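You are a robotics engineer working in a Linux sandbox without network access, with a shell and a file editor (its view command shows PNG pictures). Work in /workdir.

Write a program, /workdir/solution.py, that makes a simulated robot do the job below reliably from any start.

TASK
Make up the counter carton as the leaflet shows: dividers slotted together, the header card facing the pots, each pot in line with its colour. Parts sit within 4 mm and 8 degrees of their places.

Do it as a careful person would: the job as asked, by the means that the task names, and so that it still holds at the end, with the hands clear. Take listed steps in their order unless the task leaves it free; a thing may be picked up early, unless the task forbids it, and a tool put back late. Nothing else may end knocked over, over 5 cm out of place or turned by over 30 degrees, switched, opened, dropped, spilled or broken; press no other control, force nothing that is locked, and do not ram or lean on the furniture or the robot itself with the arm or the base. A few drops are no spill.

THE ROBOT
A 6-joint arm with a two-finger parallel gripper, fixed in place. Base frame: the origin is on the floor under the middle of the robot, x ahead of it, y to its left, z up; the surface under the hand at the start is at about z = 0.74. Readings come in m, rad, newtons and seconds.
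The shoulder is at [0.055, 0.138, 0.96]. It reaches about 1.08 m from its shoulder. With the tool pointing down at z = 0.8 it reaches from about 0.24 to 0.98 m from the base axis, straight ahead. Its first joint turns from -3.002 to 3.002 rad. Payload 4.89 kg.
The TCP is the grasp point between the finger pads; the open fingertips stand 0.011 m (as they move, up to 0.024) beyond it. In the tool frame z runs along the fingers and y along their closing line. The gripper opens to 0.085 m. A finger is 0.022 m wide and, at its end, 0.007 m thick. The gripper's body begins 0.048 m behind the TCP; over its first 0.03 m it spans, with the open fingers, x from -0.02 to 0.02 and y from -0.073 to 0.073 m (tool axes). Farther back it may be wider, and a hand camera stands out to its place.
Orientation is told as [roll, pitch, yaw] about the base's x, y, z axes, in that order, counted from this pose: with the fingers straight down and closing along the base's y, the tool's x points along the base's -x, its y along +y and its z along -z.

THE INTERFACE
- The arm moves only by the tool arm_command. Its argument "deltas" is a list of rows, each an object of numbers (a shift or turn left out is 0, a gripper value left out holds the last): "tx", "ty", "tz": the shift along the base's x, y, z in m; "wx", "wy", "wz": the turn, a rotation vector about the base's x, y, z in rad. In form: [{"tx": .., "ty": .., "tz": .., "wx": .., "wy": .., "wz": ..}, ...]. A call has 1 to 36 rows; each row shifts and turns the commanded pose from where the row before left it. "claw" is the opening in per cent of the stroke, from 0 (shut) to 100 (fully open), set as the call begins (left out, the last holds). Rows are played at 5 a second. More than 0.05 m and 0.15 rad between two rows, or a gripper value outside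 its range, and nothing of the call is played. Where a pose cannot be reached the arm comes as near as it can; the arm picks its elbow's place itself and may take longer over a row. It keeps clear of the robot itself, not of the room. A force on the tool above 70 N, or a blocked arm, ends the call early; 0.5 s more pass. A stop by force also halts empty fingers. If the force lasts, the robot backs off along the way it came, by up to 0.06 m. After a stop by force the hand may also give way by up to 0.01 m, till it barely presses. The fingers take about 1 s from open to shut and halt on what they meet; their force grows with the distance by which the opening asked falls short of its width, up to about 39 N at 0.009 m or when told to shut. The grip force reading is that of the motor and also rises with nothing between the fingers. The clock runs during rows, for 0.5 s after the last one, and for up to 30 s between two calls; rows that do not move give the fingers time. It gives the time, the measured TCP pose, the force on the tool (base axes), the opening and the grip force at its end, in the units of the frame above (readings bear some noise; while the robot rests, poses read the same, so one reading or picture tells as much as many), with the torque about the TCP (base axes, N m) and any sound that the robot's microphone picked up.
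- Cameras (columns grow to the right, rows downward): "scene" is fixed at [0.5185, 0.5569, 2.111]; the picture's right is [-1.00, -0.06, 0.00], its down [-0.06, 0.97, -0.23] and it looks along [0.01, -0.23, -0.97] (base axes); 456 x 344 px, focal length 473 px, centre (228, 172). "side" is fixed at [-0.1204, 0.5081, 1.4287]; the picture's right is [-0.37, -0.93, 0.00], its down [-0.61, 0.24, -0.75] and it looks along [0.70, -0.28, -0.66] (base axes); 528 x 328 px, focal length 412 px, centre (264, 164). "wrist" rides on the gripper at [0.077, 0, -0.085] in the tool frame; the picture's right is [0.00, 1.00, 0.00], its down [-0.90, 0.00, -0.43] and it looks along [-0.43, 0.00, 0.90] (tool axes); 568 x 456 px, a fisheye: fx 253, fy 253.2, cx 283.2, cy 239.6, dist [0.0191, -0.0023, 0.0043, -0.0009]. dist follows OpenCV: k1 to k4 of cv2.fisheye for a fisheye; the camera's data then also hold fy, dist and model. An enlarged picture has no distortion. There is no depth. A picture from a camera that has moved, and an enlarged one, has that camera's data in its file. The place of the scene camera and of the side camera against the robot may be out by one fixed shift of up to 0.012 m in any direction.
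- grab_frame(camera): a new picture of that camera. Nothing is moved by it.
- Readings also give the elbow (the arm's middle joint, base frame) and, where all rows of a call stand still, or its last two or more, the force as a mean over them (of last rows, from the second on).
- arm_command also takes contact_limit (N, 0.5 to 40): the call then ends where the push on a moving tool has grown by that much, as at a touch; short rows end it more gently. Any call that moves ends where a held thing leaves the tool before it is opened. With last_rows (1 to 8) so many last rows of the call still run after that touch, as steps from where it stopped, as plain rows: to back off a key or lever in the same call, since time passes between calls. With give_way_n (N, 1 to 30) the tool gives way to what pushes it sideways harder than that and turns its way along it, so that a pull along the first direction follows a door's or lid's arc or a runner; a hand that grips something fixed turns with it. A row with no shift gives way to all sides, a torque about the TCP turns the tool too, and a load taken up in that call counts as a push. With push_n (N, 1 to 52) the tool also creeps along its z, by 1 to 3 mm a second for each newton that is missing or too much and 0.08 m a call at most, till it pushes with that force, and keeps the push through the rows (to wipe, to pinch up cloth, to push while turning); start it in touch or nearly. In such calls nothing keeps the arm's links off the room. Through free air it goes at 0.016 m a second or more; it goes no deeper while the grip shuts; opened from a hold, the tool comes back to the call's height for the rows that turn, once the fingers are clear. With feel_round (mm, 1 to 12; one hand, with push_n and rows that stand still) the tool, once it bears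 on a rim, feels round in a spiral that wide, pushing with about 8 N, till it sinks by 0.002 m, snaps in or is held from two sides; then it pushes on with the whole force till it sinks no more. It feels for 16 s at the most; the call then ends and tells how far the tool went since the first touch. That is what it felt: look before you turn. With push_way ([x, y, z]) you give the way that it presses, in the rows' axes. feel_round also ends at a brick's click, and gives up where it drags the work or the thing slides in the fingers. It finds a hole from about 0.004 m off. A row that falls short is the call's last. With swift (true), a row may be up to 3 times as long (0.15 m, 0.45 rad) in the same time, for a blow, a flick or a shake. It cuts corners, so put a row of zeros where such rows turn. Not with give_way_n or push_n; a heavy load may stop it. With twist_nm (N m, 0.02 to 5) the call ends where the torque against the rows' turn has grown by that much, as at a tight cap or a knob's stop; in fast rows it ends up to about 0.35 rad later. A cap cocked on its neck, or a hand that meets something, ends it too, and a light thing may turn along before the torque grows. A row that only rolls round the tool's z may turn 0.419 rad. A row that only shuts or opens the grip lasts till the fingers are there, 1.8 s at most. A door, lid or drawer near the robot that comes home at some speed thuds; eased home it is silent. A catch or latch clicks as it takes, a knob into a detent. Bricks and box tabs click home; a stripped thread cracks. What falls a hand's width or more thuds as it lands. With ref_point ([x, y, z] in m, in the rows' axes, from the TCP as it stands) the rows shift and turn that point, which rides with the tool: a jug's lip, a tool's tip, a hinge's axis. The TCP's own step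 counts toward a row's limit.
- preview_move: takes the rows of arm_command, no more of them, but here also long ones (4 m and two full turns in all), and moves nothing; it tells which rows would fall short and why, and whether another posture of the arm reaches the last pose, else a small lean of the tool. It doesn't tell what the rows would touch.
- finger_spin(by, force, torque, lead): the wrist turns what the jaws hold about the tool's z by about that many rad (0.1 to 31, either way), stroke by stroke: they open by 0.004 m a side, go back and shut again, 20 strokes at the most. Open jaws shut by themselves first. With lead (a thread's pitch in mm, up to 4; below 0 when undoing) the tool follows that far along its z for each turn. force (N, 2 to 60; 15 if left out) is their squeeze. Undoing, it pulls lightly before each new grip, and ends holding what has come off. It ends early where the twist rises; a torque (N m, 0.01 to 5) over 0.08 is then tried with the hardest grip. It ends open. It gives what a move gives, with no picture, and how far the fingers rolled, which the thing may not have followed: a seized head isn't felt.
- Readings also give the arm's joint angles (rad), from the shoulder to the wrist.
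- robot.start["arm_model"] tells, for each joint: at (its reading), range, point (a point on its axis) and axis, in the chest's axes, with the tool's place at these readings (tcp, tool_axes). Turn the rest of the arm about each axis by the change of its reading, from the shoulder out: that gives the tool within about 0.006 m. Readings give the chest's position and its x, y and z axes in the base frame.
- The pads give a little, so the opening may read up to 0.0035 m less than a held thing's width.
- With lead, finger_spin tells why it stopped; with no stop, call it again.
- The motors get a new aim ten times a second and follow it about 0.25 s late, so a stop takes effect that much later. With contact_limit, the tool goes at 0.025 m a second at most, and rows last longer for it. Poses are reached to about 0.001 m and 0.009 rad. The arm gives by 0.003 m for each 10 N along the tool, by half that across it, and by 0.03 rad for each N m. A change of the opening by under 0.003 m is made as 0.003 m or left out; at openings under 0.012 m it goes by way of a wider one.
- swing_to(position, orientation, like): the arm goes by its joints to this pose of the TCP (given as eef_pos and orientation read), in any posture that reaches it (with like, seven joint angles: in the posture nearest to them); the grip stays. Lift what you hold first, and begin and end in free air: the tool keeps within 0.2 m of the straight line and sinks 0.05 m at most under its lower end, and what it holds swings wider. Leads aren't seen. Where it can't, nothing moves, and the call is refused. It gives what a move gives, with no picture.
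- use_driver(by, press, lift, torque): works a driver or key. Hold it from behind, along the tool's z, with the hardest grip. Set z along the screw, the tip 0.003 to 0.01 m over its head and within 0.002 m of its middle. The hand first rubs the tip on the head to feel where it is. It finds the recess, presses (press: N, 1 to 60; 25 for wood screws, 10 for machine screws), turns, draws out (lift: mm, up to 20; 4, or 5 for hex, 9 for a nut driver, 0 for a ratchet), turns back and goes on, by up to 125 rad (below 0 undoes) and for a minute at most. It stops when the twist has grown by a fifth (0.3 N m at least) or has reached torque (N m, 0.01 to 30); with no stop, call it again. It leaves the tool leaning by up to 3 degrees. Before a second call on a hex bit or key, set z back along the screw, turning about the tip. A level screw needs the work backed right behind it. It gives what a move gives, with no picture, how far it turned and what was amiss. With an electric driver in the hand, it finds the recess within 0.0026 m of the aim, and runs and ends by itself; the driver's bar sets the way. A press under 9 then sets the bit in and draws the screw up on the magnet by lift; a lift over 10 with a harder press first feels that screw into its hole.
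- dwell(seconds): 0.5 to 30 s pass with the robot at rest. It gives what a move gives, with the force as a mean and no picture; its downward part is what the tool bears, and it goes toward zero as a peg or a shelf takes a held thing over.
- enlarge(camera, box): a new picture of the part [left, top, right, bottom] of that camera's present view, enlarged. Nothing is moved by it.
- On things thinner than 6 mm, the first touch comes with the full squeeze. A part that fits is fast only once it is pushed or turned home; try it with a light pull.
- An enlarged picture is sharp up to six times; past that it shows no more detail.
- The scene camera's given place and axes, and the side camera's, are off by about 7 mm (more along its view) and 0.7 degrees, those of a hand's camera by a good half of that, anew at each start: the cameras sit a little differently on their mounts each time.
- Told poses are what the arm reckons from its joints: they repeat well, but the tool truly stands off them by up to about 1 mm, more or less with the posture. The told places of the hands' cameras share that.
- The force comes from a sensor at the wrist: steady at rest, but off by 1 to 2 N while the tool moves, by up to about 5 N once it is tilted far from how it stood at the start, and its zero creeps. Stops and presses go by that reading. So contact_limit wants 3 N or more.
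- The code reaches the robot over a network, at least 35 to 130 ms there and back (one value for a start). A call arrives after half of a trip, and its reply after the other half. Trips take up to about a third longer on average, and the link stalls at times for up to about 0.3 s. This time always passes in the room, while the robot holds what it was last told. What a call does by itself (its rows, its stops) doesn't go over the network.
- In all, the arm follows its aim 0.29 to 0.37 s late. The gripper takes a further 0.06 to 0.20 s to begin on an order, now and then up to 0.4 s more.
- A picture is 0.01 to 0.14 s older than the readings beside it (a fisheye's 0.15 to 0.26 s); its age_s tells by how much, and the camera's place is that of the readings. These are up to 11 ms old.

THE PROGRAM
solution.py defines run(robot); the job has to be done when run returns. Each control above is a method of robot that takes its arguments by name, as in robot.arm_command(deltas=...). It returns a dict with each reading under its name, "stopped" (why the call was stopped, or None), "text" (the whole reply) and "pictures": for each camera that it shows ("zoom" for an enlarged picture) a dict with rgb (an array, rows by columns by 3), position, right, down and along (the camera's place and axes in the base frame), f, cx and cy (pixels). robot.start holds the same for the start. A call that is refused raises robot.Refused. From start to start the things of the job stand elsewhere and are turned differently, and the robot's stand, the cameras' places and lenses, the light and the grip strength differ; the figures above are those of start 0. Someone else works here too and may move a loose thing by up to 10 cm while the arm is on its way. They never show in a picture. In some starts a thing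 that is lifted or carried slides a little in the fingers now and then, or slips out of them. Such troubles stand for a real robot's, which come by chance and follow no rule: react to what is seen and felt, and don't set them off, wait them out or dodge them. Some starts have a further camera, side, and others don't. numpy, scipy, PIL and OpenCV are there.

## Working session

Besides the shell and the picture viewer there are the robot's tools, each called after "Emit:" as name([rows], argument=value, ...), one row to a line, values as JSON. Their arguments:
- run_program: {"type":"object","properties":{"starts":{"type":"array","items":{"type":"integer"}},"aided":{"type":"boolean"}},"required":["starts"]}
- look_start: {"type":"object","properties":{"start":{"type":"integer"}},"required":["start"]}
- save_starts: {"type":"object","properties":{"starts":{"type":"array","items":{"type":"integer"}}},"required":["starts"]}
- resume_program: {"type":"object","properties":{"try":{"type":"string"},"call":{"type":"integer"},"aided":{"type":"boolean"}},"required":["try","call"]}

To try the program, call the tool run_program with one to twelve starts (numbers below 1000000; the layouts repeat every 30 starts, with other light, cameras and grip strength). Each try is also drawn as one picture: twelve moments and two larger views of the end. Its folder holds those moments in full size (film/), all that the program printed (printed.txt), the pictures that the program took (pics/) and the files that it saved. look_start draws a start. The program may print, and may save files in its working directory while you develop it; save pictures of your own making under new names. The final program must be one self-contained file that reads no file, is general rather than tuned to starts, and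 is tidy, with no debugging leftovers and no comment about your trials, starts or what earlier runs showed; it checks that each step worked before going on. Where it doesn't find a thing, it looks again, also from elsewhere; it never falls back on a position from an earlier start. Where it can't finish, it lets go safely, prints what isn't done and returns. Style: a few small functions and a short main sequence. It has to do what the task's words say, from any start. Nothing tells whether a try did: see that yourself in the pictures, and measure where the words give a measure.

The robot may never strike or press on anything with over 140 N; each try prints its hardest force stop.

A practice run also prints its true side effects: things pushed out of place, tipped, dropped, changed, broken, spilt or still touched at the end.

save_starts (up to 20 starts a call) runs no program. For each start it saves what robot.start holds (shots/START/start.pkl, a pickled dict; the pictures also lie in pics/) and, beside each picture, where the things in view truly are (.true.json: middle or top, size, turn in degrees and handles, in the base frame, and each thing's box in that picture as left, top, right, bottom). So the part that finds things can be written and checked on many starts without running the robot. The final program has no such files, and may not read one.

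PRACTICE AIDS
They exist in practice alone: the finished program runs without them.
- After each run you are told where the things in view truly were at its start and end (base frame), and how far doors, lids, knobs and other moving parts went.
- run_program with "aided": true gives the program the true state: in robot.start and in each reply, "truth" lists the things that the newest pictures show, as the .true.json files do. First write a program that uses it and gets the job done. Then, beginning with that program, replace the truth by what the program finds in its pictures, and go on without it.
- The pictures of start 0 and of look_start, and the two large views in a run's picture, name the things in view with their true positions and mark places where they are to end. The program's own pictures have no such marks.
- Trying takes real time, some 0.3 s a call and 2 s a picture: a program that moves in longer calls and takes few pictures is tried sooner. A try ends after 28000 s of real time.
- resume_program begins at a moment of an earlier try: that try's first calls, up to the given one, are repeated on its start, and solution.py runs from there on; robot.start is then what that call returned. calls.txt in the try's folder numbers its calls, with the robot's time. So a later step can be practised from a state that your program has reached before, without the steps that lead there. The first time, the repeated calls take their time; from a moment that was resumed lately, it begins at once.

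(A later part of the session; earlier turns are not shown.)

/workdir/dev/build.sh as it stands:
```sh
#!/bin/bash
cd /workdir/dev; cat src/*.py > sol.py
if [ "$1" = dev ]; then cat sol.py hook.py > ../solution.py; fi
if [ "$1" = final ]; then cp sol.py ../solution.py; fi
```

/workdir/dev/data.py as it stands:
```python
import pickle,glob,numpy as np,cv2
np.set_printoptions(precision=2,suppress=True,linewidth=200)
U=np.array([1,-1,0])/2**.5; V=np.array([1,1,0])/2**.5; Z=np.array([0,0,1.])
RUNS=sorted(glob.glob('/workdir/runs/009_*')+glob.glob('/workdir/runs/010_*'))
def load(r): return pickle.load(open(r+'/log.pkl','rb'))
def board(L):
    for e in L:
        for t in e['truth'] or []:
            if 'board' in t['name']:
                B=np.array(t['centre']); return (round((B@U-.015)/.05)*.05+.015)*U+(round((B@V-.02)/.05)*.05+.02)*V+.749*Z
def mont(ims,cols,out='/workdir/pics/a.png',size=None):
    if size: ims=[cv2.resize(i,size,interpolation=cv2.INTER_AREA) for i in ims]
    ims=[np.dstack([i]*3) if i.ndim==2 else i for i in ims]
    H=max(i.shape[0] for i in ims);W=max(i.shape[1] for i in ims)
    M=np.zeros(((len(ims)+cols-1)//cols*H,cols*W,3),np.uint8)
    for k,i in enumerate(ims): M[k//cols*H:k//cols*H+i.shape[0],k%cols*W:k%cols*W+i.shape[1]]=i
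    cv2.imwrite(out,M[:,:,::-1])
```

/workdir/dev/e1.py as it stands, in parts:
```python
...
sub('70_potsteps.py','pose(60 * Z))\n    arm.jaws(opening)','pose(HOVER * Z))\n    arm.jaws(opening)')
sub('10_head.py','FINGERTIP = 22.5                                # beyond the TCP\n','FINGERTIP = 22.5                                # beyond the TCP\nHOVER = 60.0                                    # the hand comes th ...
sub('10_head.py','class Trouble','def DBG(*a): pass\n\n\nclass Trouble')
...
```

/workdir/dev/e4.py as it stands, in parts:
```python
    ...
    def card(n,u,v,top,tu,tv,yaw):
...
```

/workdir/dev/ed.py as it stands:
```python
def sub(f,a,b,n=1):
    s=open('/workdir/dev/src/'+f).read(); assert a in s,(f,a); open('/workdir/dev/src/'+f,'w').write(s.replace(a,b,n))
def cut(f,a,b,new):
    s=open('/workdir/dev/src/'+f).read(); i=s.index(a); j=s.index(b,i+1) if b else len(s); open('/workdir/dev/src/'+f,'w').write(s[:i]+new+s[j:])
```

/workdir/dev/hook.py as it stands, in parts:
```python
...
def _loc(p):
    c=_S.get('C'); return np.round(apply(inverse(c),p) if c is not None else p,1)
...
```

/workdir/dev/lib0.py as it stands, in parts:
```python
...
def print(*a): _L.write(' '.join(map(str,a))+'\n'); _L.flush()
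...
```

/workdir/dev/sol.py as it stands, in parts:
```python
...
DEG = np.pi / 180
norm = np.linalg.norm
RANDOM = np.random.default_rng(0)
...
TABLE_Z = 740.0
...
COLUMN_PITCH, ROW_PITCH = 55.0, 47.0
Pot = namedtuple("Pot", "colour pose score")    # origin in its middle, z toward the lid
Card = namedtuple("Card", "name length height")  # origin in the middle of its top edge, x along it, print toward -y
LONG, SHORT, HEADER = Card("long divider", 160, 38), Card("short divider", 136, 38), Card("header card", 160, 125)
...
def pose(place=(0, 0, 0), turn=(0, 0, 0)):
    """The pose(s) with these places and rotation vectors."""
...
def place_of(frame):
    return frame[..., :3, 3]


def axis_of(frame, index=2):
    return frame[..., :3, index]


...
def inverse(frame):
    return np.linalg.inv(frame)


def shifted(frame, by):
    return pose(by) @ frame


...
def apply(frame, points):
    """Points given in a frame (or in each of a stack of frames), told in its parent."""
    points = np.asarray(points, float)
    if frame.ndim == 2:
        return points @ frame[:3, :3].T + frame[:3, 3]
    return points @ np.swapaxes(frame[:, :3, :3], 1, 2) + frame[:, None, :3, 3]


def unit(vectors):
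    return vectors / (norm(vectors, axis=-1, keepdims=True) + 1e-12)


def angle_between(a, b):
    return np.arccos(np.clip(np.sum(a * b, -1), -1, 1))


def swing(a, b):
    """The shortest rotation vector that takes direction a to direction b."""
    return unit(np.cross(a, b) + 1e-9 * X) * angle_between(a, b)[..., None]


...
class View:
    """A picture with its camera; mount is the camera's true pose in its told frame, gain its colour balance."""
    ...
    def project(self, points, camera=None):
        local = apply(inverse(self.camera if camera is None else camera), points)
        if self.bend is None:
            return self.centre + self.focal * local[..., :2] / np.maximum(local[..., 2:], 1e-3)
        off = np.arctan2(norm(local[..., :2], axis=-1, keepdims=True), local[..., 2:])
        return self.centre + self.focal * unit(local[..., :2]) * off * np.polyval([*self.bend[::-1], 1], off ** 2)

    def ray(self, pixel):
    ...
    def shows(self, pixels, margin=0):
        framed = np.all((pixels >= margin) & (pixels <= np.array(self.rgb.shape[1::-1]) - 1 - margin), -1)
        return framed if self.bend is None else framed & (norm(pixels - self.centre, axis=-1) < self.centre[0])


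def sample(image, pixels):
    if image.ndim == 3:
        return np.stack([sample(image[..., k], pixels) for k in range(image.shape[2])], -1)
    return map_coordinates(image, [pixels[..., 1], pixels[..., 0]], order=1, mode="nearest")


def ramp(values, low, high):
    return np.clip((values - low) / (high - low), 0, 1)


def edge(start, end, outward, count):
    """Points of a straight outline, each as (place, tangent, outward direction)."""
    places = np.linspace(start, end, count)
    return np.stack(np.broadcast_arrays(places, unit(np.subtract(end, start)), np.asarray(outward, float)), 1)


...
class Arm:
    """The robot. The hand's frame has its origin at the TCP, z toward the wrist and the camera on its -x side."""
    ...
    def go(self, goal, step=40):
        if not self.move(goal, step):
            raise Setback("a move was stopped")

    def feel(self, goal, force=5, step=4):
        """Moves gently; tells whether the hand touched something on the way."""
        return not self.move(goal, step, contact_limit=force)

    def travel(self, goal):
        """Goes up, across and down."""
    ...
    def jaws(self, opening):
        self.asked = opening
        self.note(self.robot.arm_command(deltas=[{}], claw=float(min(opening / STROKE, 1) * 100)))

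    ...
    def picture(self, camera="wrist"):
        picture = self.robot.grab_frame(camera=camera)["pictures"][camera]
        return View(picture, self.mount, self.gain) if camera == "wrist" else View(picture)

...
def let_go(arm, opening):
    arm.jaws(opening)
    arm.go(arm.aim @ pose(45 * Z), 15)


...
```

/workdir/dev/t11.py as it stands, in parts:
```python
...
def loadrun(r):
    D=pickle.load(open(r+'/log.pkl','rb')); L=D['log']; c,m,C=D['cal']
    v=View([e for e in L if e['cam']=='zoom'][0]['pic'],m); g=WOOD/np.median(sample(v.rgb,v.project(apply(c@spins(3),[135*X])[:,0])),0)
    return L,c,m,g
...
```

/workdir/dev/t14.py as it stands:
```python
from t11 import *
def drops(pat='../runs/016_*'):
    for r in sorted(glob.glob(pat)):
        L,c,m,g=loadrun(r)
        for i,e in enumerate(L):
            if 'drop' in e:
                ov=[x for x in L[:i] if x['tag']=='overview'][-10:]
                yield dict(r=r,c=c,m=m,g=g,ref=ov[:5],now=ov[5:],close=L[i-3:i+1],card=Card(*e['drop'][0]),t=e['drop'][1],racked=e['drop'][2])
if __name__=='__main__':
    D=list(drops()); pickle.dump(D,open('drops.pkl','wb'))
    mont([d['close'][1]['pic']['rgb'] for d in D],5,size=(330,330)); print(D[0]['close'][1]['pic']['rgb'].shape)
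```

View /workdir/pics/a.png

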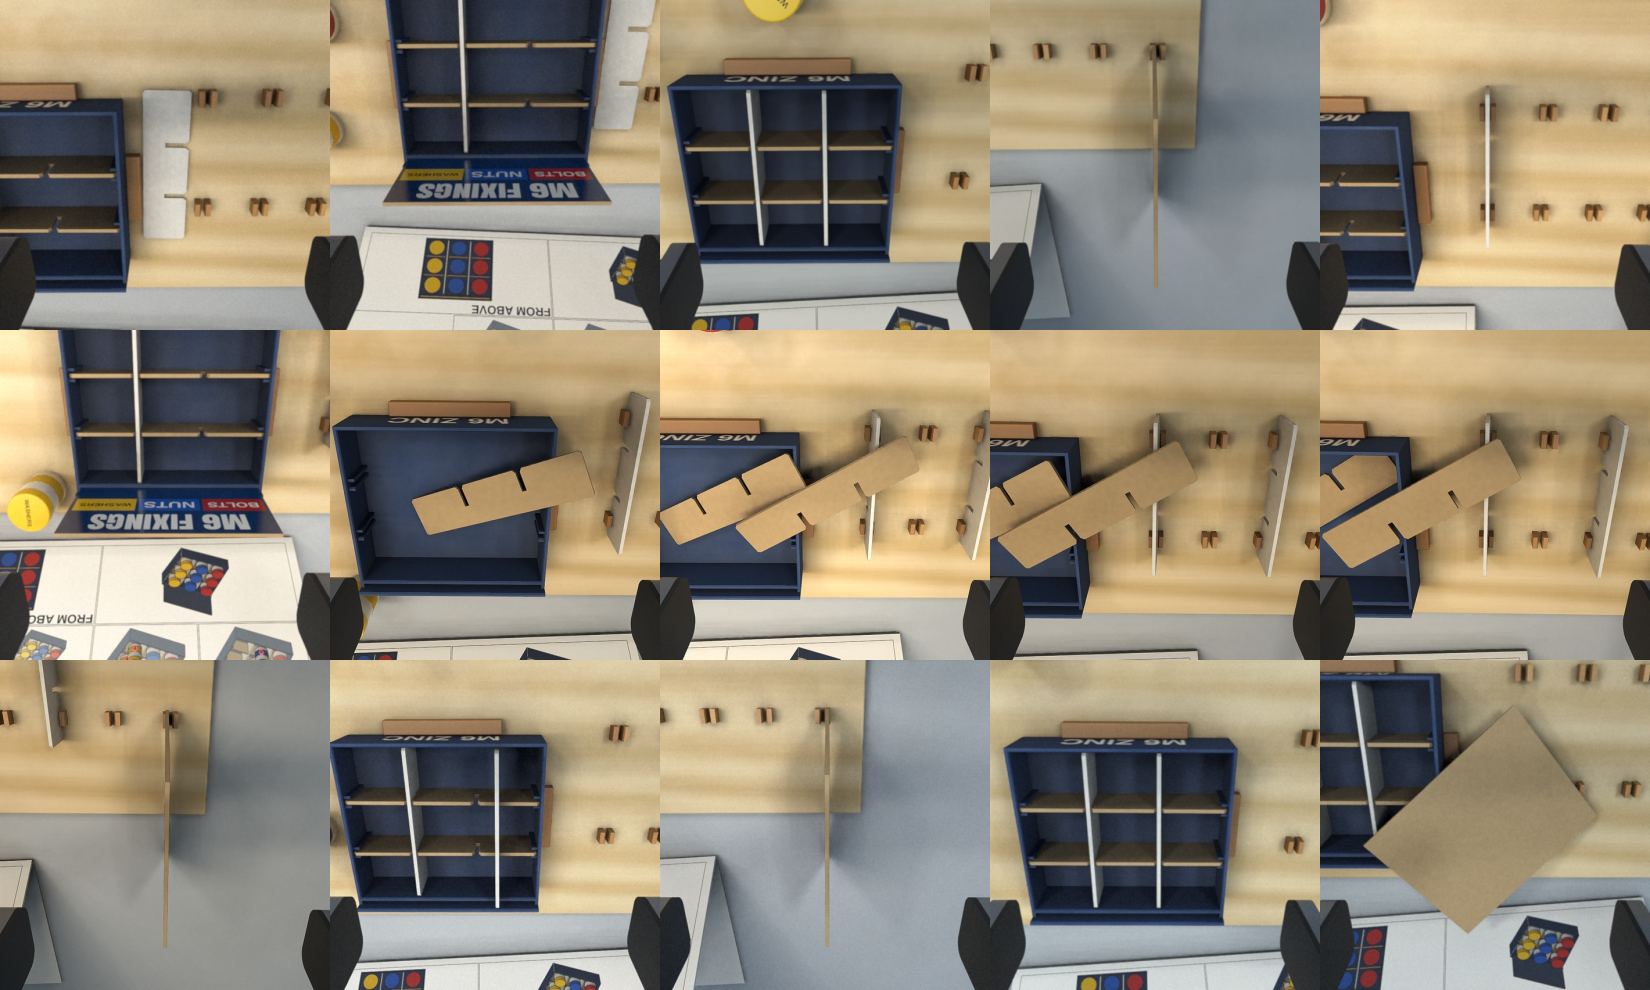

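```bash
cd /workdir/dev; grep -n -A8 "DROPPED short" ../runs/016_start0/log.txt | head -12; python3 - <<'E'
from t11 import *
L,c,m,g=loadrun('../runs/016_start0')
open('x1.py','w').write(f'''

def run(robot):
    r0 = robot.grab_frame(camera="wrist")
    robot.start = dict(robot.start, **{{"chest position": [0, 0, 0.96], "arm_model": {{"point": [[0.06, 0, 0]]}}}})
    arm = Arm(robot); arm.mount = np.array({m.tolist()}); arm.gain = np.array({g.tolist()}); carton = _S['C'] = np.array({c.tolist()})
    _S['cal'] = carton, arm.mount, carton
    def tr():
        arm.picture(); arm.picture('side')
        print([(_loc(1000*np.array(t['centre'])).tolist(), t['yaw'], t['tilt'], [k for k in t if k not in ('name','centre','size','yaw','tilt','foot_top_z')]) for t in _S['truth'] if 'short' in t['name']][-1], 'gap', round(arm.gap,1), _S['r']['grip_force'], _S['r']['wrist_force'])
    h = carton @ pose((-118.1, -10.4, 20), 89 * DEG * Z)
    arm.travel(h @ pose(50 * Z)); arm.jaws(46)
    arm.feel(h, 4, 3); print(_loc(place_of(arm.hand)))
    arm.go(arm.aim @ pose(25 * Z)); h = h @ pose((-35, 0, 0)); arm.go(h @ pose(30 * Z))
    arm.feel(h @ pose(-3 * Z), 4, 3); print(_loc(place_of(arm.hand))); arm.go(arm.aim @ pose(1.8 * Z))
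    arm.jaws(36); tr(); z = _loc(place_of(arm.hand))[2]
    arm.go(arm.aim @ pose(70 * Z), 10); tr()
    rest = carton @ pose((-84 + 13.5, -72 + 13.5, 43), -45 * DEG * Z)
    h = rest @ pose(turn=np.pi * Z) @ pose((-35, 0, z))
    arm.go(h @ pose(25 * Z), 20); arm.feel(h @ pose(-1 * Z), 3, 3); let_go(arm, 48); tr()
    g = rest @ pose((28, -19 + 9, 1.5), 55 * DEG * X) @ pose(24 * Z)
    arm.travel(g @ pose(40 * Z)); arm.jaws(22); print(arm.feel(g, 4, 4)); tr()
    arm.jaws(0); tr(); arm.go(shifted(arm.aim, 50 * Z), 8); tr()
    arm.go(carton @ pose((-150, -120, 130)), 20); tr()
''')
E
cat sol.py x1.py hook.py > ../solution.py; python3 -m py_compile ../solution.py && echo ok
```

```text
148:DROPPED short divider [-118.1  -10.4    1. ] 90 -136.0
149- > dropped_views (<[ 0.2 -0.6 -0.3] [ 0.   0.  -0.1]>, short divider, [-118.1  -10.4    1. ]) #164
150-   #166 pic50 zoom
151-   #168 pic51 zoom
152-   #170 pic52 zoom
153-   #172 pic53 zoom
154- < dropped_views None 0.1s
155-   true [([27.5, -0.5, 23.0], -135.0, 0), ([-118.1, -10.4, 1.0], -136.0, 90), ([-0.0, 3.0, 25.0], -45.0, 0)]
156- > find_card (<[ 0.2 -0.6 -0.3] [ 0.   0.  -0.1]>, header card) #172
ok
```

Emit:
resume_program(try="016_start0", call=172, aided=true)

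```text
start 0: the program ran to its end; ended at 329 s after 38 calls; force stops 0; side effects: none; picture: runs/017_start0/film.png
truly, at the start (base frame, m): long divider middle [0.428, 0.407, 0.768], turned -135.0 degrees; short divider middle [0.463, 0.371, 0.768], turned -135.0 degrees; long divider middle [0.357, 0.477, 0.768], turned -135.0 degrees; short divider middle [0.392, 0.442, 0.768], turned -135.0 degrees; red bolt pot middle [0.472, 0.13, 0.779], turned -66.0 degrees; red bolt pot middle [0.903, 0.108, 0.779], turned 21.0 degrees; red bolt pot middle [0.667, 0.142, 0.779], turned 16.0 degrees; blue nut pot middle [0.645, -0.04, 0.779], turned 98.0 degrees; blue nut pot middle [0.728, 0.11, 0.779], turned -14.0 degrees; blue nut pot middle [0.706, 0.03, 0.779], turned -25.0 degrees; yellow washer pot middle [0.746, 0.202, 0.779], turned -33.0 degrees; yellow washer pot middle [0.823, 0.066, 0.779], turned 140.0 degrees; yellow washer pot middle [0.546, 0.099, 0.779], turned -99.0 degrees; header card middle [0.32, 0.515, 0.811], turned 45.0 degrees; carton kit board middle [0.555, 0.251, 0.754], turned -45.0 degrees; counter carton middle [0.589, 0.285, 0.774], turned -45.0 degrees
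truly, at the end (base frame, m): long divider middle [0.603, 0.3, 0.772], turned 135.0 degrees; short divider middle [0.606, 0.263, 0.772], turned -135.0 degrees; long divider middle [0.57, 0.266, 0.772], turned 135.0 degrees; short divider middle [0.496, 0.359, 0.75], turned -136.0 degrees; red bolt pot middle [0.472, 0.13, 0.779], turned -66.0 degrees; red bolt pot middle [0.903, 0.108, 0.779], turned 21.0 degrees; red bolt pot middle [0.667, 0.142, 0.779], turned 16.0 degrees; blue nut pot middle [0.645, -0.04, 0.779], turned 98.0 degrees; blue nut pot middle [0.728, 0.11, 0.779], turned -14.0 degrees; blue nut pot middle [0.706, 0.03, 0.779], turned -25.0 degrees; yellow washer pot middle [0.746, 0.202, 0.779], turned -33.0 degrees; yellow washer pot middle [0.823, 0.066, 0.779], turned 140.0 degrees; yellow washer pot middle [0.546, 0.099, 0.779], turned -99.0 degrees; header card middle [0.396, 0.587, 0.811], turned 45.0 degrees; carton kit board middle [0.555, 0.251, 0.754], turned -45.0 degrees; counter carton middle [0.59, 0.285, 0.774], turned -45.0 degrees
[-117.6  -10.4   58.9]
[-119.3  -45.    33.3]
([-118.0, -10.0, 1.3], -136.0, 90, []) gap 35.5 0.1 [0.6, 0.1, -0.3]
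([-118.0, -10.0, 1.3], -136.0, 90, []) gap 35.5 0.1 [-0.3, 0.3, -0.3]
([-118.0, -10.0, 1.3], -136.0, 90, []) gap 47.5 0.0 [0.3, 0.4, -0.8]
False
([-118.0, -10.0, 1.3], -136.0, 90, []) gap 21.6 0.1 [-0.5, -0.6, -0.4]
([-118.0, -10.0, 1.3], -136.0, 90, []) gap 0.0 31.9 [-0.4, -0.3, -0.4]
([-118.0, -10.0, 1.3], -136.0, 90, []) gap 0.0 30.7 [-0.6, -0.4, -1.4]
([-118.0, -10.0, 1.3], -136.0, 90, []) gap 0.0 31.7 [0.3, 0.3, -0.9]
```

```bash
cd /workdir/dev; grep "contact_limit" ../runs/017_start0/log.txt | head -2; python3 - <<'E'
s=open('x1.py').read()
i=s.index('    h = carton @ pose((-118.1'); j=s.index('    arm.feel(h @ pose(-3 * Z)')
s=s[:i]+'''    h = carton @ pose((-118.1, -10.4, 20), 89 * DEG * Z)
    arm.travel(h @ pose(50 * Z)); arm.jaws(10)
    arm.feel(h, 4, 3); print(_loc(place_of(arm.hand))); tr()
    arm.go(arm.aim @ pose(-1 * Z)); tr()
    arm.go(arm.aim @ pose(-110 * X), 8); tr()
    arm.go(arm.aim @ pose(25 * Z)); h = h @ pose((-110, 0, 0)); arm.go(h @ pose(30 * Z)); arm.jaws(48)
'''+s[j:].replace('(-35, 0, z)','(0, 0, z)')
open('x1.py','w').write(s)
E
cat sol.py x1.py hook.py > ../solution.py; python3 -m py_compile ../solution.py && echo ok
```

```text
 #6 {'contact_limit': 4} [-117.6  -10.4   58.9] F [-0.1, 0.4, 0.8] gap 0.0461 stopped in row 6: the force on the tool changed by as much a 
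 #9 {'contact_limit': 4} [-119.3  -45.    33.3] F [0.2, 0.8, -0.7] gap 0.0456 stopped in row 9: the force on the tool changed by as much a 
ok
```

Emit:
resume_program(try="016_start0", call=172, aided=true)

```text
start 0: the program ran to its end; ended at 340 s after 47 calls; force stops 0; side effects: none; picture: runs/018_start0/film.png
truly, at the start (base frame, m): long divider middle [0.428, 0.407, 0.768], turned -135.0 degrees; short divider middle [0.463, 0.371, 0.768], turned -135.0 degrees; long divider middle [0.357, 0.477, 0.768], turned -135.0 degrees; short divider middle [0.392, 0.442, 0.768], turned -135.0 degrees; red bolt pot middle [0.472, 0.13, 0.779], turned -66.0 degrees; red bolt pot middle [0.903, 0.108, 0.779], turned 21.0 degrees; red bolt pot middle [0.667, 0.142, 0.779], turned 16.0 degrees; blue nut pot middle [0.645, -0.04, 0.779], turned 98.0 degrees; blue nut pot middle [0.728, 0.11, 0.779], turned -14.0 degrees; blue nut pot middle [0.706, 0.03, 0.779], turned -25.0 degrees; yellow washer pot middle [0.746, 0.202, 0.779], turned -33.0 degrees; yellow washer pot middle [0.823, 0.066, 0.779], turned 140.0 degrees; yellow washer pot middle [0.546, 0.099, 0.779], turned -99.0 degrees; header card middle [0.32, 0.515, 0.811], turned 45.0 degrees; carton kit board middle [0.555, 0.251, 0.754], turned -45.0 degrees; counter carton middle [0.589, 0.285, 0.774], turned -45.0 degrees
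truly, at the end (base frame, m): long divider middle [0.603, 0.3, 0.772], turned 135.0 degrees; short divider middle [0.606, 0.263, 0.772], turned -135.0 degrees; long divider middle [0.569, 0.266, 0.772], turned 135.0 degrees; short divider middle [0.496, 0.357, 0.75], turned -137.0 degrees; red bolt pot middle [0.472, 0.13, 0.779], turned -66.0 degrees; red bolt pot middle [0.903, 0.108, 0.779], turned 21.0 degrees; red bolt pot middle [0.667, 0.142, 0.779], turned 16.0 degrees; blue nut pot middle [0.645, -0.04, 0.779], turned 98.0 degrees; blue nut pot middle [0.728, 0.11, 0.779], turned -14.0 degrees; blue nut pot middle [0.706, 0.03, 0.779], turned -25.0 degrees; yellow washer pot middle [0.746, 0.202, 0.779], turned -33.0 degrees; yellow washer pot middle [0.823, 0.066, 0.779], turned 140.0 degrees; yellow washer pot middle [0.546, 0.099, 0.779], turned -99.0 degrees; header card middle [0.396, 0.587, 0.811], turned 45.0 degrees; carton kit board middle [0.555, 0.251, 0.754], turned -45.0 degrees; counter carton middle [0.589, 0.285, 0.774], turned -45.0 degrees
[-118.1  -10.5   27.5]
([-118.0, -10.0, 1.3], -136.0, 90, []) gap 10.1 0.1 [0.3, 0.0, 0.8]
([-118.0, -10.0, 1.3], -136.0, 90, []) gap 10.1 0.1 [0.0, -0.1, 2.7]
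([-116.6, -11.4, 1.3], -137.0, 90, []) gap 10.1 0.1 [0.0, 0.8, -0.2]
[-119.7 -119.9   21.5]
([-116.6, -11.4, 1.3], -137.0, 90, []) gap 36.0 0.0 [-0.2, 0.3, -0.4]
([-116.6, -11.4, 1.3], -137.0, 90, []) gap 36.0 0.0 [0.2, 0.3, -0.5]
([-116.6, -11.4, 1.3], -137.0, 90, []) gap 48.0 0.1 [0.0, 0.1, -0.5]
False
([-116.6, -11.4, 1.3], -137.0, 90, []) gap 22.1 0.1 [-1.0, 0.1, -1.0]
([-116.6, -11.4, 1.3], -137.0, 90, []) gap 0.0 29.2 [-0.8, -0.4, -0.7]
([-116.6, -11.4, 1.3], -137.0, 90, []) gap 0.0 29.6 [-0.3, -0.3, -1.4]
([-116.6, -11.4, 1.3], -137.0, 90, []) gap 0.0 29.8 [0.4, 0.0, -0.4]
```

```bash
cd /workdir/dev; python3 - <<'E'
s=open('x1.py').read()
i=s.index('    h = carton @ pose((-118.1'); j=s.index('    arm.feel(h @ pose(-3 * Z)')
s=s[:i]+'''    h = carton @ pose((-118.6, -48, 0), -6 * DEG * Y) @ pose(20 * Z, 89 * DEG * Z)
    arm.travel(h @ pose(50 * Z)); arm.jaws(44)
'''+s[j:].replace('(0, 0, z)','(-38, 0, z)').replace('pose(1.8 * Z)','pose(0.5 * Z)')
open('x1.py','w').write(s)
E
cat sol.py x1.py hook.py > ../solution.py; python3 -m py_compile ../solution.py && echo ok
```

```text
ok
```

Emit:
resume_program(try="016_start0", call=172, aided=true)

```text
start 0: the program ran to its end; ended at 326 s after 35 calls; force stops 0; side effects: none; picture: runs/019_start0/film.png
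truly, at the start (base frame, m): long divider middle [0.428, 0.407, 0.768], turned -135.0 degrees; short divider middle [0.463, 0.371, 0.768], turned -135.0 degrees; long divider middle [0.357, 0.477, 0.768], turned -135.0 degrees; short divider middle [0.392, 0.442, 0.768], turned -135.0 degrees; red bolt pot middle [0.472, 0.13, 0.779], turned -66.0 degrees; red bolt pot middle [0.903, 0.108, 0.779], turned 21.0 degrees; red bolt pot middle [0.667, 0.142, 0.779], turned 16.0 degrees; blue nut pot middle [0.645, -0.04, 0.779], turned 98.0 degrees; blue nut pot middle [0.728, 0.11, 0.779], turned -14.0 degrees; blue nut pot middle [0.706, 0.03, 0.779], turned -25.0 degrees; yellow washer pot middle [0.746, 0.202, 0.779], turned -33.0 degrees; yellow washer pot middle [0.823, 0.066, 0.779], turned 140.0 degrees; yellow washer pot middle [0.546, 0.099, 0.779], turned -99.0 degrees; header card middle [0.32, 0.515, 0.811], turned 45.0 degrees; carton kit board middle [0.555, 0.251, 0.754], turned -45.0 degrees; counter carton middle [0.589, 0.285, 0.774], turned -45.0 degrees
truly, at the end (base frame, m): long divider middle [0.603, 0.3, 0.772], turned 135.0 degrees; short divider middle [0.606, 0.263, 0.772], turned -135.0 degrees; long divider middle [0.569, 0.266, 0.772], turned 135.0 degrees; short divider middle [0.497, 0.358, 0.75], turned -136.0 degrees; red bolt pot middle [0.472, 0.13, 0.779], turned -66.0 degrees; red bolt pot middle [0.903, 0.108, 0.779], turned 21.0 degrees; red bolt pot middle [0.667, 0.142, 0.779], turned 16.0 degrees; blue nut pot middle [0.645, -0.04, 0.779], turned 98.0 degrees; blue nut pot middle [0.728, 0.11, 0.779], turned -14.0 degrees; blue nut pot middle [0.706, 0.03, 0.779], turned -25.0 degrees; yellow washer pot middle [0.746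, 0.202, 0.779], turned -33.0 degrees; yellow washer pot middle [0.823, 0.066, 0.779], turned 140.0 degrees; yellow washer pot middle [0.546, 0.099, 0.779], turned -99.0 degrees; header card middle [0.395, 0.588, 0.811], turned 45.0 degrees; carton kit board middle [0.555, 0.251, 0.754], turned -45.0 degrees; counter carton middle [0.589, 0.285, 0.774], turned -45.0 degrees
[-120.6  -47.7   24.9]
([-116.6, -10.0, 1.3], -136.0, 90, []) gap 36.5 0.9 [-0.2, 0.9, 1.7]
([-116.6, -10.0, 1.3], -136.0, 90, []) gap 36.0 0.0 [0.4, -0.3, -1.2]
([-116.6, -10.0, 1.3], -136.0, 90, []) gap 48.0 0.0 [1.0, -0.2, -0.8]
False
([-116.6, -10.0, 1.3], -136.0, 90, []) gap 22.1 0.1 [-0.6, -0.7, -0.8]
([-116.6, -10.0, 1.3], -136.0, 90, []) gap 0.0 30.0 [-0.6, -0.2, -0.6]
([-116.6, -10.0, 1.3], -136.0, 90, []) gap 0.0 30.0 [-0.2, -0.2, -0.6]
([-116.6, -10.0, 1.3], -136.0, 90, []) gap 0.0 30.2 [0.1, 0.4, 0.2]
```

```bash
cd /workdir/dev; python3 - <<'E'
s=open('x1.py').read()
i=s.index('    h = carton @ pose((-118.6'); j=s.index('    arm.feel(h @ pose(-3 * Z)')
s=s[:i]+'''    h = carton @ pose((-118.1, 75, 20))
    arm.travel(h @ pose(50 * Z)); arm.jaws(0); arm.feel(h, 4, 3); print(_loc(place_of(arm.hand)))
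    arm.go(arm.aim @ pose(1 * Z)); arm.go(arm.aim @ pose(-110 * Y), 8); tr()
    t = [t for t in _S['truth'] if 'short' in t['name']][-1]
    h = pose(1000 * np.array(t['centre']) + 19 * Z, (t['yaw'] + 180) * DEG * Z)
    arm.travel(h @ pose(30 * Z)); arm.jaws(48)
'''+s[j:].replace('(-38, 0, z)','(0, 0, z)').replace('pose(0.5 * Z)','pose(1.5 * Z)')
open('x1.py','w').write(s)
E
cat sol.py x1.py hook.py > ../solution.py; python3 -m py_compile ../solution.py && echo ok
```

```text
ok
```

Emit:
resume_program(try="016_start0", call=172, aided=true)

```text
start 0: the program ran to its end; ended at 346 s after 44 calls; force stops 0; side effects: cc short1 is still touched; picture: runs/020_start0/film.png
truly, at the start (base frame, m): long divider middle [0.428, 0.407, 0.768], turned -135.0 degrees; short divider middle [0.463, 0.371, 0.768], turned -135.0 degrees; long divider middle [0.357, 0.477, 0.768], turned -135.0 degrees; short divider middle [0.392, 0.442, 0.768], turned -135.0 degrees; red bolt pot middle [0.472, 0.13, 0.779], turned -66.0 degrees; red bolt pot middle [0.903, 0.108, 0.779], turned 21.0 degrees; red bolt pot middle [0.667, 0.142, 0.779], turned 16.0 degrees; blue nut pot middle [0.645, -0.04, 0.779], turned 98.0 degrees; blue nut pot middle [0.728, 0.11, 0.779], turned -14.0 degrees; blue nut pot middle [0.706, 0.03, 0.779], turned -25.0 degrees; yellow washer pot middle [0.746, 0.202, 0.779], turned -33.0 degrees; yellow washer pot middle [0.823, 0.066, 0.779], turned 140.0 degrees; yellow washer pot middle [0.546, 0.099, 0.779], turned -99.0 degrees; header card middle [0.32, 0.515, 0.811], turned 45.0 degrees; carton kit board middle [0.555, 0.251, 0.754], turned -45.0 degrees; counter carton middle [0.589, 0.285, 0.774], turned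 -45.0 degrees
truly, at the end (base frame, m): long divider middle [0.603, 0.3, 0.772], turned 135.0 degrees; short divider middle [0.606, 0.263, 0.772], turned -135.0 degrees; long divider middle [0.569, 0.266, 0.772], turned 135.0 degrees; short divider middle [0.378, 0.324, 0.841], turned -45.0 degrees; red bolt pot middle [0.472, 0.13, 0.779], turned -66.0 degrees; red bolt pot middle [0.903, 0.108, 0.779], turned 21.0 degrees; red bolt pot middle [0.667, 0.142, 0.779], turned 16.0 degrees; blue nut pot middle [0.645, -0.04, 0.779], turned 98.0 degrees; blue nut pot middle [0.728, 0.11, 0.779], turned -14.0 degrees; blue nut pot middle [0.706, 0.03, 0.779], turned -25.0 degrees; yellow washer pot middle [0.746, 0.202, 0.779], turned -33.0 degrees; yellow washer pot middle [0.823, 0.066, 0.779], turned 140.0 degrees; yellow washer pot middle [0.546, 0.099, 0.779], turned -99.0 degrees; header card middle [0.394, 0.588, 0.811], turned 45.0 degrees; carton kit board middle [0.555, 0.251, 0.754], turned -45.0 degrees; counter carton middle [0.589, 0.285, 0.774], turned -45.0 degrees
[-117.6   75.3   24.3]
([-115.9, -108.3, 1.3], -135.0, 90, []) gap 0.0 30.6 [0.3, 0.4, -0.7]
[-116.1 -107.8   21.3]
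([-115.9, -108.3, 2.3], -135.0, 90, []) gap 37.9 17.2 [-0.3, 0.2, -0.1]
([-115.9, -108.3, 72.3], -135.0, 90, []) gap 37.9 17.4 [0.0, 0.1, -0.6]
([-69.2, -58.8, 44.3], -90.0, 90, []) gap 48.5 0.0 [0.2, 0.7, -0.8]
False
([-69.2, -58.8, 44.3], -90.0, 90, []) gap 22.1 0.1 [-0.8, -0.1, -0.4]
([-68.5, -56.7, 46.3], -89.0, 95, []) gap 5.3 36.4 [-0.1, -0.6, 2.5]
([-69.2, -57.4, 87.3], -89.0, 121, []) gap 3.1 34.0 [-0.6, -0.2, -1.3]
([-176.7, -118.1, 92.3], -45.0, 176, []) gap 3.1 34.1 [0.5, 0.5, -0.6]
```

```bash
cd /workdir/dev; cat > t15.py <<'E'
from t11 import *
print(cv2.__version__)
D=pickle.load(open('drops.pkl','rb'))
ims=[]
for k in (0,3,6,7,11,14):
  for j in (0,):
    d=D[k]; p=dict(d['close'][j]['pic']); s=0.7
    p['rgb']=cv2.resize(p['rgb'],None,fx=s,fy=s,interpolation=cv2.INTER_NEAREST); 
    v=View(p,d['m'],d['g']); im=np.clip(v.rgb,0,255).astype(np.uint8).copy()
    n=0
    for ch,cc in ((0,(255,0,0)),(2,(0,255,255))):
        g=np.clip(16*np.sqrt(v.rgb[...,ch]),0,255).astype(np.uint8)
        S=cv2.createLineSegmentDetector(0,0.8,0.6,0.7).detect(g)[0].reshape(-1,2,2)
        S=S[norm(S[:,0]-S[:,1],axis=1)>15]; n+=len(S)
        for a,b in S: cv2.line(im,tuple(a.round().astype(int)),tuple(b.round().astype(int)),cc,1)
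    ims.append(im); print(n)
mont(ims,3)
E
python3 t15.py
```

```text
4.12.0
295
240
375
355
395
318
```

View /workdir/pics/a.png

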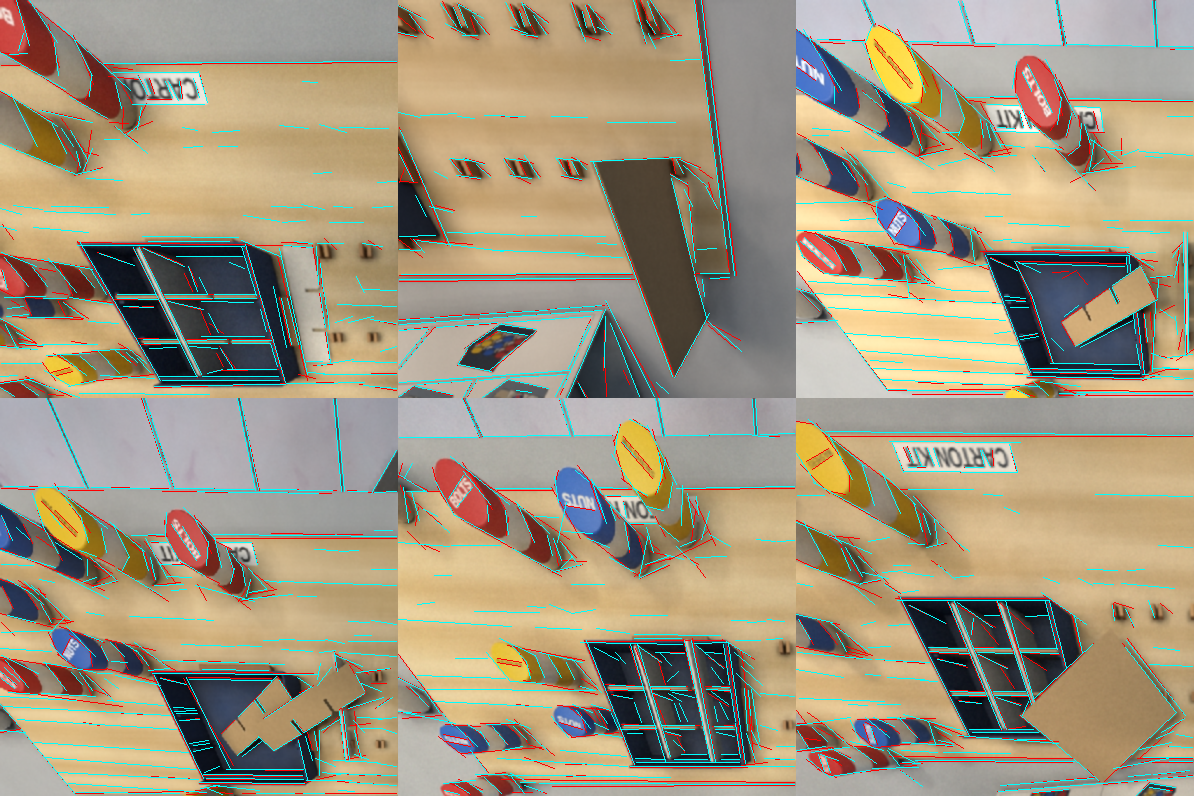

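```bash
cd /workdir/dev; cat > t16.py <<'E'
from t11 import *
D=pickle.load(open('drops.pkl','rb'))
def rect(v,f,xr,zr,s=0.4,ax=(0,2)):
    x,z=np.meshgrid(np.arange(*xr,s),np.arange(zr[1],zr[0],-s)); P=np.zeros(x.shape+(3,)); P[...,ax[0]]=x;P[...,ax[1]]=z
    im=np.clip(sample(v.rgb,v.project(apply(f,P))),0,255).astype(np.uint8)
    im[::25,:8]=255; im[:8,::25]=255; return im
d=D[1]; v=View(d['close'][1]['pic'],d['m'],d['g']); a=rect(v,d['c']@pose((0,72.5,129)),(-90,90),(-130,10))
L,c,m,g=loadrun('../runs/015_start102'); e=[e for e in L if e['tag']=='slide_header/find_card']
b=rect(View(e[0]['pic'],m,g),c@pose((-352,-25,125),90*DEG*Z),(-90,90),(-130,10))
print([b[int((10-z)/.4),int((x+90)/.4)] for x,z in ((-70,-60),(70,-60),(0,-100),(0,-5))])
d=D[3]; v=View(d['close'][1]['pic'],d['m'],d['g']); cc=rect(v,d['c']@pose((-300,22,12)),(-70,20),(-35,35),0.2,(0,1))
mont([a,b,cc],3)
E
python3 t16.py
```

```text
[array([76, 42, 43], dtype=uint8), array([83, 70, 41], dtype=uint8), array([26, 29, 38], dtype=uint8), array([69, 70, 76], dtype=uint8)]
```

View /workdir/pics/a.png

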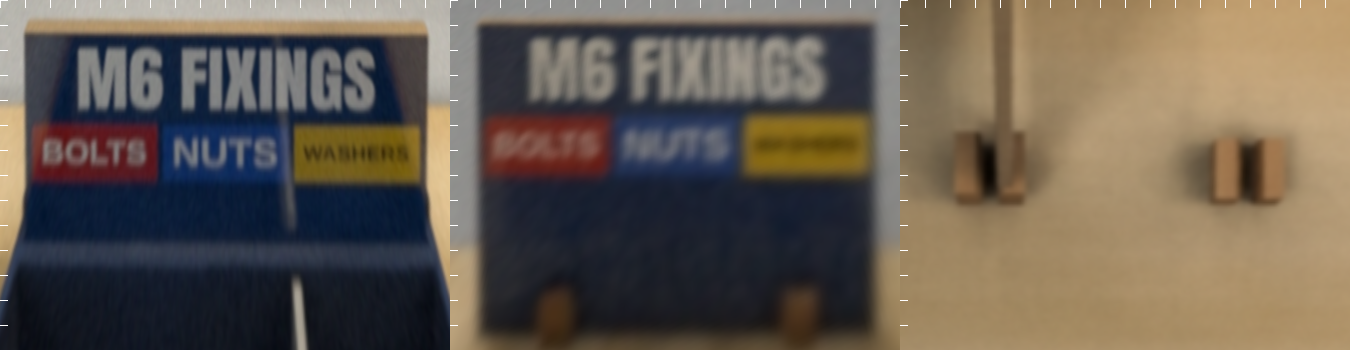

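```bash
cd /workdir/dev; cat > src/62_fallen.py <<'E'
# ---------------------------------------------------------------- finding a fallen card

def straight_edges(view):
    """The picture's straight edges, longest first, and a map of their directions as doubled-angle phasors."""
    layers = np.clip(16 * np.sqrt(view.rgb), 0, 255).astype(np.uint8)
    found = [cv2.createLineSegmentDetector(0, 0.8, 0.6, 0.8).detect(layers[..., k].copy())[0] for k in (0, 2)]
    segments = np.concatenate([np.zeros((0, 1, 4))] + [part for part in found if part is not None]).reshape(-1, 2, 2)
    runs = (segments[:, 1] - segments[:, 0]) @ (1, 1j)
    order = np.argsort(-abs(runs))[:np.sum(abs(runs) > 15)]
    phasors = np.zeros(view.rgb.shape[:2] + (2,), np.float32)
    for ends, phasor in zip(segments[order[::-1]], (runs / abs(runs))[order[::-1]] ** 2):
        cv2.line(phasors, *(16 * ends).astype(int).tolist(), (phasor.real, phasor.imag), 5, shift=4)
    return segments[order], cv2.GaussianBlur(phasors, (0, 0), 1.5)


def edge_support(view, phasors, points, tangents):
    """For points of straight edges in space: near 1 where the picture has an edge that runs the same way."""
    pixels = view.project(points)
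    runs = unit(view.project(points + tangents) - pixels) @ (1, -1j)
    return ramp((sample(phasors, pixels) @ (1, 1j) * runs ** 2).real, 0.2, 1) * view.shows(pixels)


def edges_in_space(views, edges):
    """Frames whose x axes lie on the long edges that several views agree on."""
    heights = TABLE_Z + np.mgrid[0:150:3, 0:150:3].reshape(2, -1).T
    frames, merits = [], []
    for view, (segments, _) in zip(views, edges):
        for ends in segments[:40]:
            rays = np.array([view.ray(end) for end in ends])
            start, end = place_of(view.camera) + (heights - view.camera[2, 3]).T[..., None] * (rays / rays[:, 2:])[:, None]
            points, tangents = np.linspace(start, end, 5), unit(end - start)
            support = np.mean([edge_support(other, phasors, points, tangents)
                               for other, (_, phasors) in zip(views, edges) if other is not view], (0, 1))
            best = np.argmax(support * (abs(norm(end - start, axis=1) - 100) < 70))
            frames.append(pose(points[2, best], swing(X, tangents[best])))
            merits.append(support[best])
    return np.array(frames)[np.array(merits) > 0.45]


def card_lines(card):
    """A card's two long edges, its two ends, and the slots or labels that tell its top from its bottom."""
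    x, low = card.length / 2, -card.height
    lines = [((8 - x, 0, z), (x - 8, 0, z)) for z in (0, low)] + [((end, 0, -6), (end, 0, low + 6)) for end in (-x, x)]
    lines += [np.multiply(card.mark, (side, 1, 1)) for side in (-1, 1)]
    return np.concatenate([edge(*line, Y, 8) for line in lines])


def print_shows(view, frames):
    """For headers at these poses: near 1 where the red label is on the left and the yellow one on the right."""
    patch = np.array([(x, 0, z) for x in (34, 52, 70) for z in (-41, -57)])
    left, right = (np.log(sample(view.rgb, view.project(apply(frames, patch * (side, 1, 1)))) + 8) for side in (-1, 1))
    return ramp(left @ (1, -1, 0), 0.2, 0.35).mean(-1) * ramp(right @ (-1, 2, -1), 0.1, 0.25).mean(-1)


def card_scores(views, edges, frames, card):
    """How well cards at these poses explain the edges and colours in the views."""
    lines = card_lines(card)
    face = [(x * card.length, 0, z * card.height) for x in (-0.42, -0.3, 0, 0.3, 0.42) for z in (-0.2, -0.8)]
    support, looks, weights = 0, 0, 0.01
    for view, (_, phasors) in zip(views, edges):
        points = apply(frames, lines[:, 0])
        seen = edge_support(view, phasors, points, apply(frames, lines[:, 0] + lines[:, 1]) - points)
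        rgb = sample(view.rgb, view.project(apply(frames, face)))
        plain = ramp(norm(np.log(rgb + 8) - np.log(np.median(rgb, 1, keepdims=True) + 8), axis=-1), 0.6, 0.2)
        warmth = (rgb[..., 0] + 8) / (rgb[..., 2] + 8)
        look = np.mean(plain * ramp(abs(warmth / card.warmth - 1), 0.35, 0.2), 1)
        facing = np.sum(unit(place_of(view.camera) - place_of(frames)) * axis_of(frames, 1), 1)
        if card is HEADER:
            look = np.where(facing < 0, print_shows(view, frames), look)
        weight = ramp(abs(facing), 0.05, 0.4)
        support, looks, weights = support + weight * seen.reshape(-1, 6, 8).mean(2).T, looks + weight * look, weights + weight
    support = support / weights
    return (np.sqrt(support[:4]).mean(0) ** 2 + 0.3 * support[4:].mean(0)) * (0.2 + 0.8 * looks / weights)


def fallen_cards(views, card):
    """Poses that such a card may have in the views, however it lies, with their scores; the likeliest first."""
    edges = [straight_edges(view) for view in views]
    middle, found = pose(-card.height / 2 * Z), []

    def best_of(frames):
        frames = frames.reshape(-1, 4, 4)
        scores = card_scores(views, edges, frames, card) * (apply(frames, card_lines(card)[:, 0])[..., 2].min(1) > TABLE_Z - 4)
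        return frames[scores.argmax()], scores.max()

    for line in edges_in_space(views, edges):
        rolls = pose(turn=np.outer(np.arange(0, 2 * np.pi, 6 / card.height), X))
        found.append(best_of(line @ rolls[:, None] @ pose(np.outer(np.arange(-50, 51, 4), X))))
    found = sorted(found, key=lambda pair: -pair[1])[:12]
    for spread in (3, 2, 2, 1, 1, 0.5, 0.5):
        jolts = pose(RANDOM.normal(0, spread, (150, 3)), RANDOM.normal(0, spread, (150, 3)) / (card.height / 2, 80, 80))
        jolts[:4] = pose(turn=np.pi * np.eye(4, 3))
        found = [best_of(frame @ middle @ jolts @ inverse(middle)) for frame, _ in found]
    return sorted(found, key=lambda pair: -pair[1])


E
python3 - <<'E'
from ed import *
cut('10_head.py','Card = namedtuple',None,'''
# A card's origin is in the middle of its top edge, with x along it and the print toward -y. mark is a line on its
# right half that tells top from bottom (a slot, the labels' lower border); warmth is red over blue in its colour.
Card = namedtuple("Card", "name length height mark warmth")
LONG = Card("long divider", 160, 38, ((COLUMN_PITCH / 2, 0, -3), (COLUMN_PITCH / 2, 0, -16)), 1.55)
SHORT = Card("short divider", 136, 38, ((ROW_PITCH / 2, 0, -22), (ROW_PITCH / 2, 0, -35)), 1.05)
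HEADER = Card("header card", 160, 125, ((32, 0, -61), (73, 0, -61)), 1.55)


''')
E
./build.sh; cat > t17.py <<'E'
from t11 import *
import sol
from multiprocessing import Pool
D=pickle.load(open('drops.pkl','rb'))
def draw(v,f,card,col=(255,0,255)):
    im=np.clip(v.rgb,0,255).astype(np.uint8).copy()
    for q in v.project(apply(f,card_lines(card)[:,0])): cv2.circle(im,tuple(np.clip(q,-999,999).round().astype(int)),2,col,-1)
    return im
def one(k):
    d=D[k]; card={c.name:c for c in (LONG,SHORT,HEADER)}[d['card'][0]]
    vs=[View(e['pic'],d['m'],d['g']) for e in d['close']]; t0=time.time()
    F=fallen_cards(vs,card); T=1000*np.array(d['t']['centre'])
    print(k,card.name,d['t']['tilt'],f'{time.time()-t0:.0f}s',[(round(float(s),2),round(norm(apply(f,-card.height/2*Z)-T)),round(angle_between(axis_of(f),Z)/DEG)) for f,s in F[:8]])
    return draw(vs[1],F[0][0],card)
if __name__=='__main__':
    with Pool(4) as p: mont(p.map(one,(0,3,4,6,7,10,11,14)),4,size=(400,400))
E
python3 - <<'E'
s=open('t14.py').read().replace("Card(*e['drop'][0])","e['drop'][0]"); open('t14.py','w').write(s)
E
python3 t14.py; nproc; OMP_NUM_THREADS=1 python3 t17.py
```

```text
(568, 568, 3)
2
3 header card 11 106s [(1.05, 5, 11), (1.05, 4, 11), (1.05, 5, 11), (1.05, 4, 11), (1.05, 4, 11), (1.05, 4, 11), (1.05, 3, 11), (1.05, 4, 11)]
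0 short divider 90 35s [(1.12, 3, 88), (1.12, 3, 88), (1.12, 3, 88), (1.12, 2, 87), (1.12, 3, 86), (1.12, 3, 86), (1.11, 3, 88), (1.04, 4, 92)]
11 short divider 0 39s [(0.63, 72, 177), (0.63, 72, 176), (0.63, 10, 4), (0.62, 10, 5), (0.62, 9, 1), (0.61, 86, 10), (0.61, 74, 175), (0.56, 21, 72)]
6 long divider 97 34s [(1.21, 2, 96), (1.21, 2, 96), (1.2, 2, 97), (1.2, 2, 96), (1.2, 2, 97), (1.2, 2, 95), (1.2, 2, 96), (1.2, 2, 98)]
10 header card 12 82s [(1.04, 4, 12), (1.04, 3, 12), (1.04, 4, 12), (1.04, 3, 12), (1.04, 3, 12), (1.01, 3, 10), (1.0, 4, 11), (0.83, 1, 8)]
4 short divider 0 31s [(0.52, 94, 92), (0.52, 94, 94), (0.52, 94, 94), (0.52, 94, 92), (0.52, 94, 93), (0.52, 94, 95), (0.51, 94, 95), (0.51, 94, 91)]
7 long divider 104 29s [(1.03, 1, 102), (1.03, 1, 102), (1.03, 1, 102), (1.03, 1, 103), (1.03, 1, 100), (1.03, 1, 103), (1.03, 1, 102), (0.94, 95, 99)]
14 header card 85 82s [(0.8, 1, 86), (0.8, 1, 94), (0.8, 1, 95), (0.8, 1, 95), (0.8, 1, 95), (0.8, 1, 95), (0.8, 1, 95), (0.8, 1, 85)]
```

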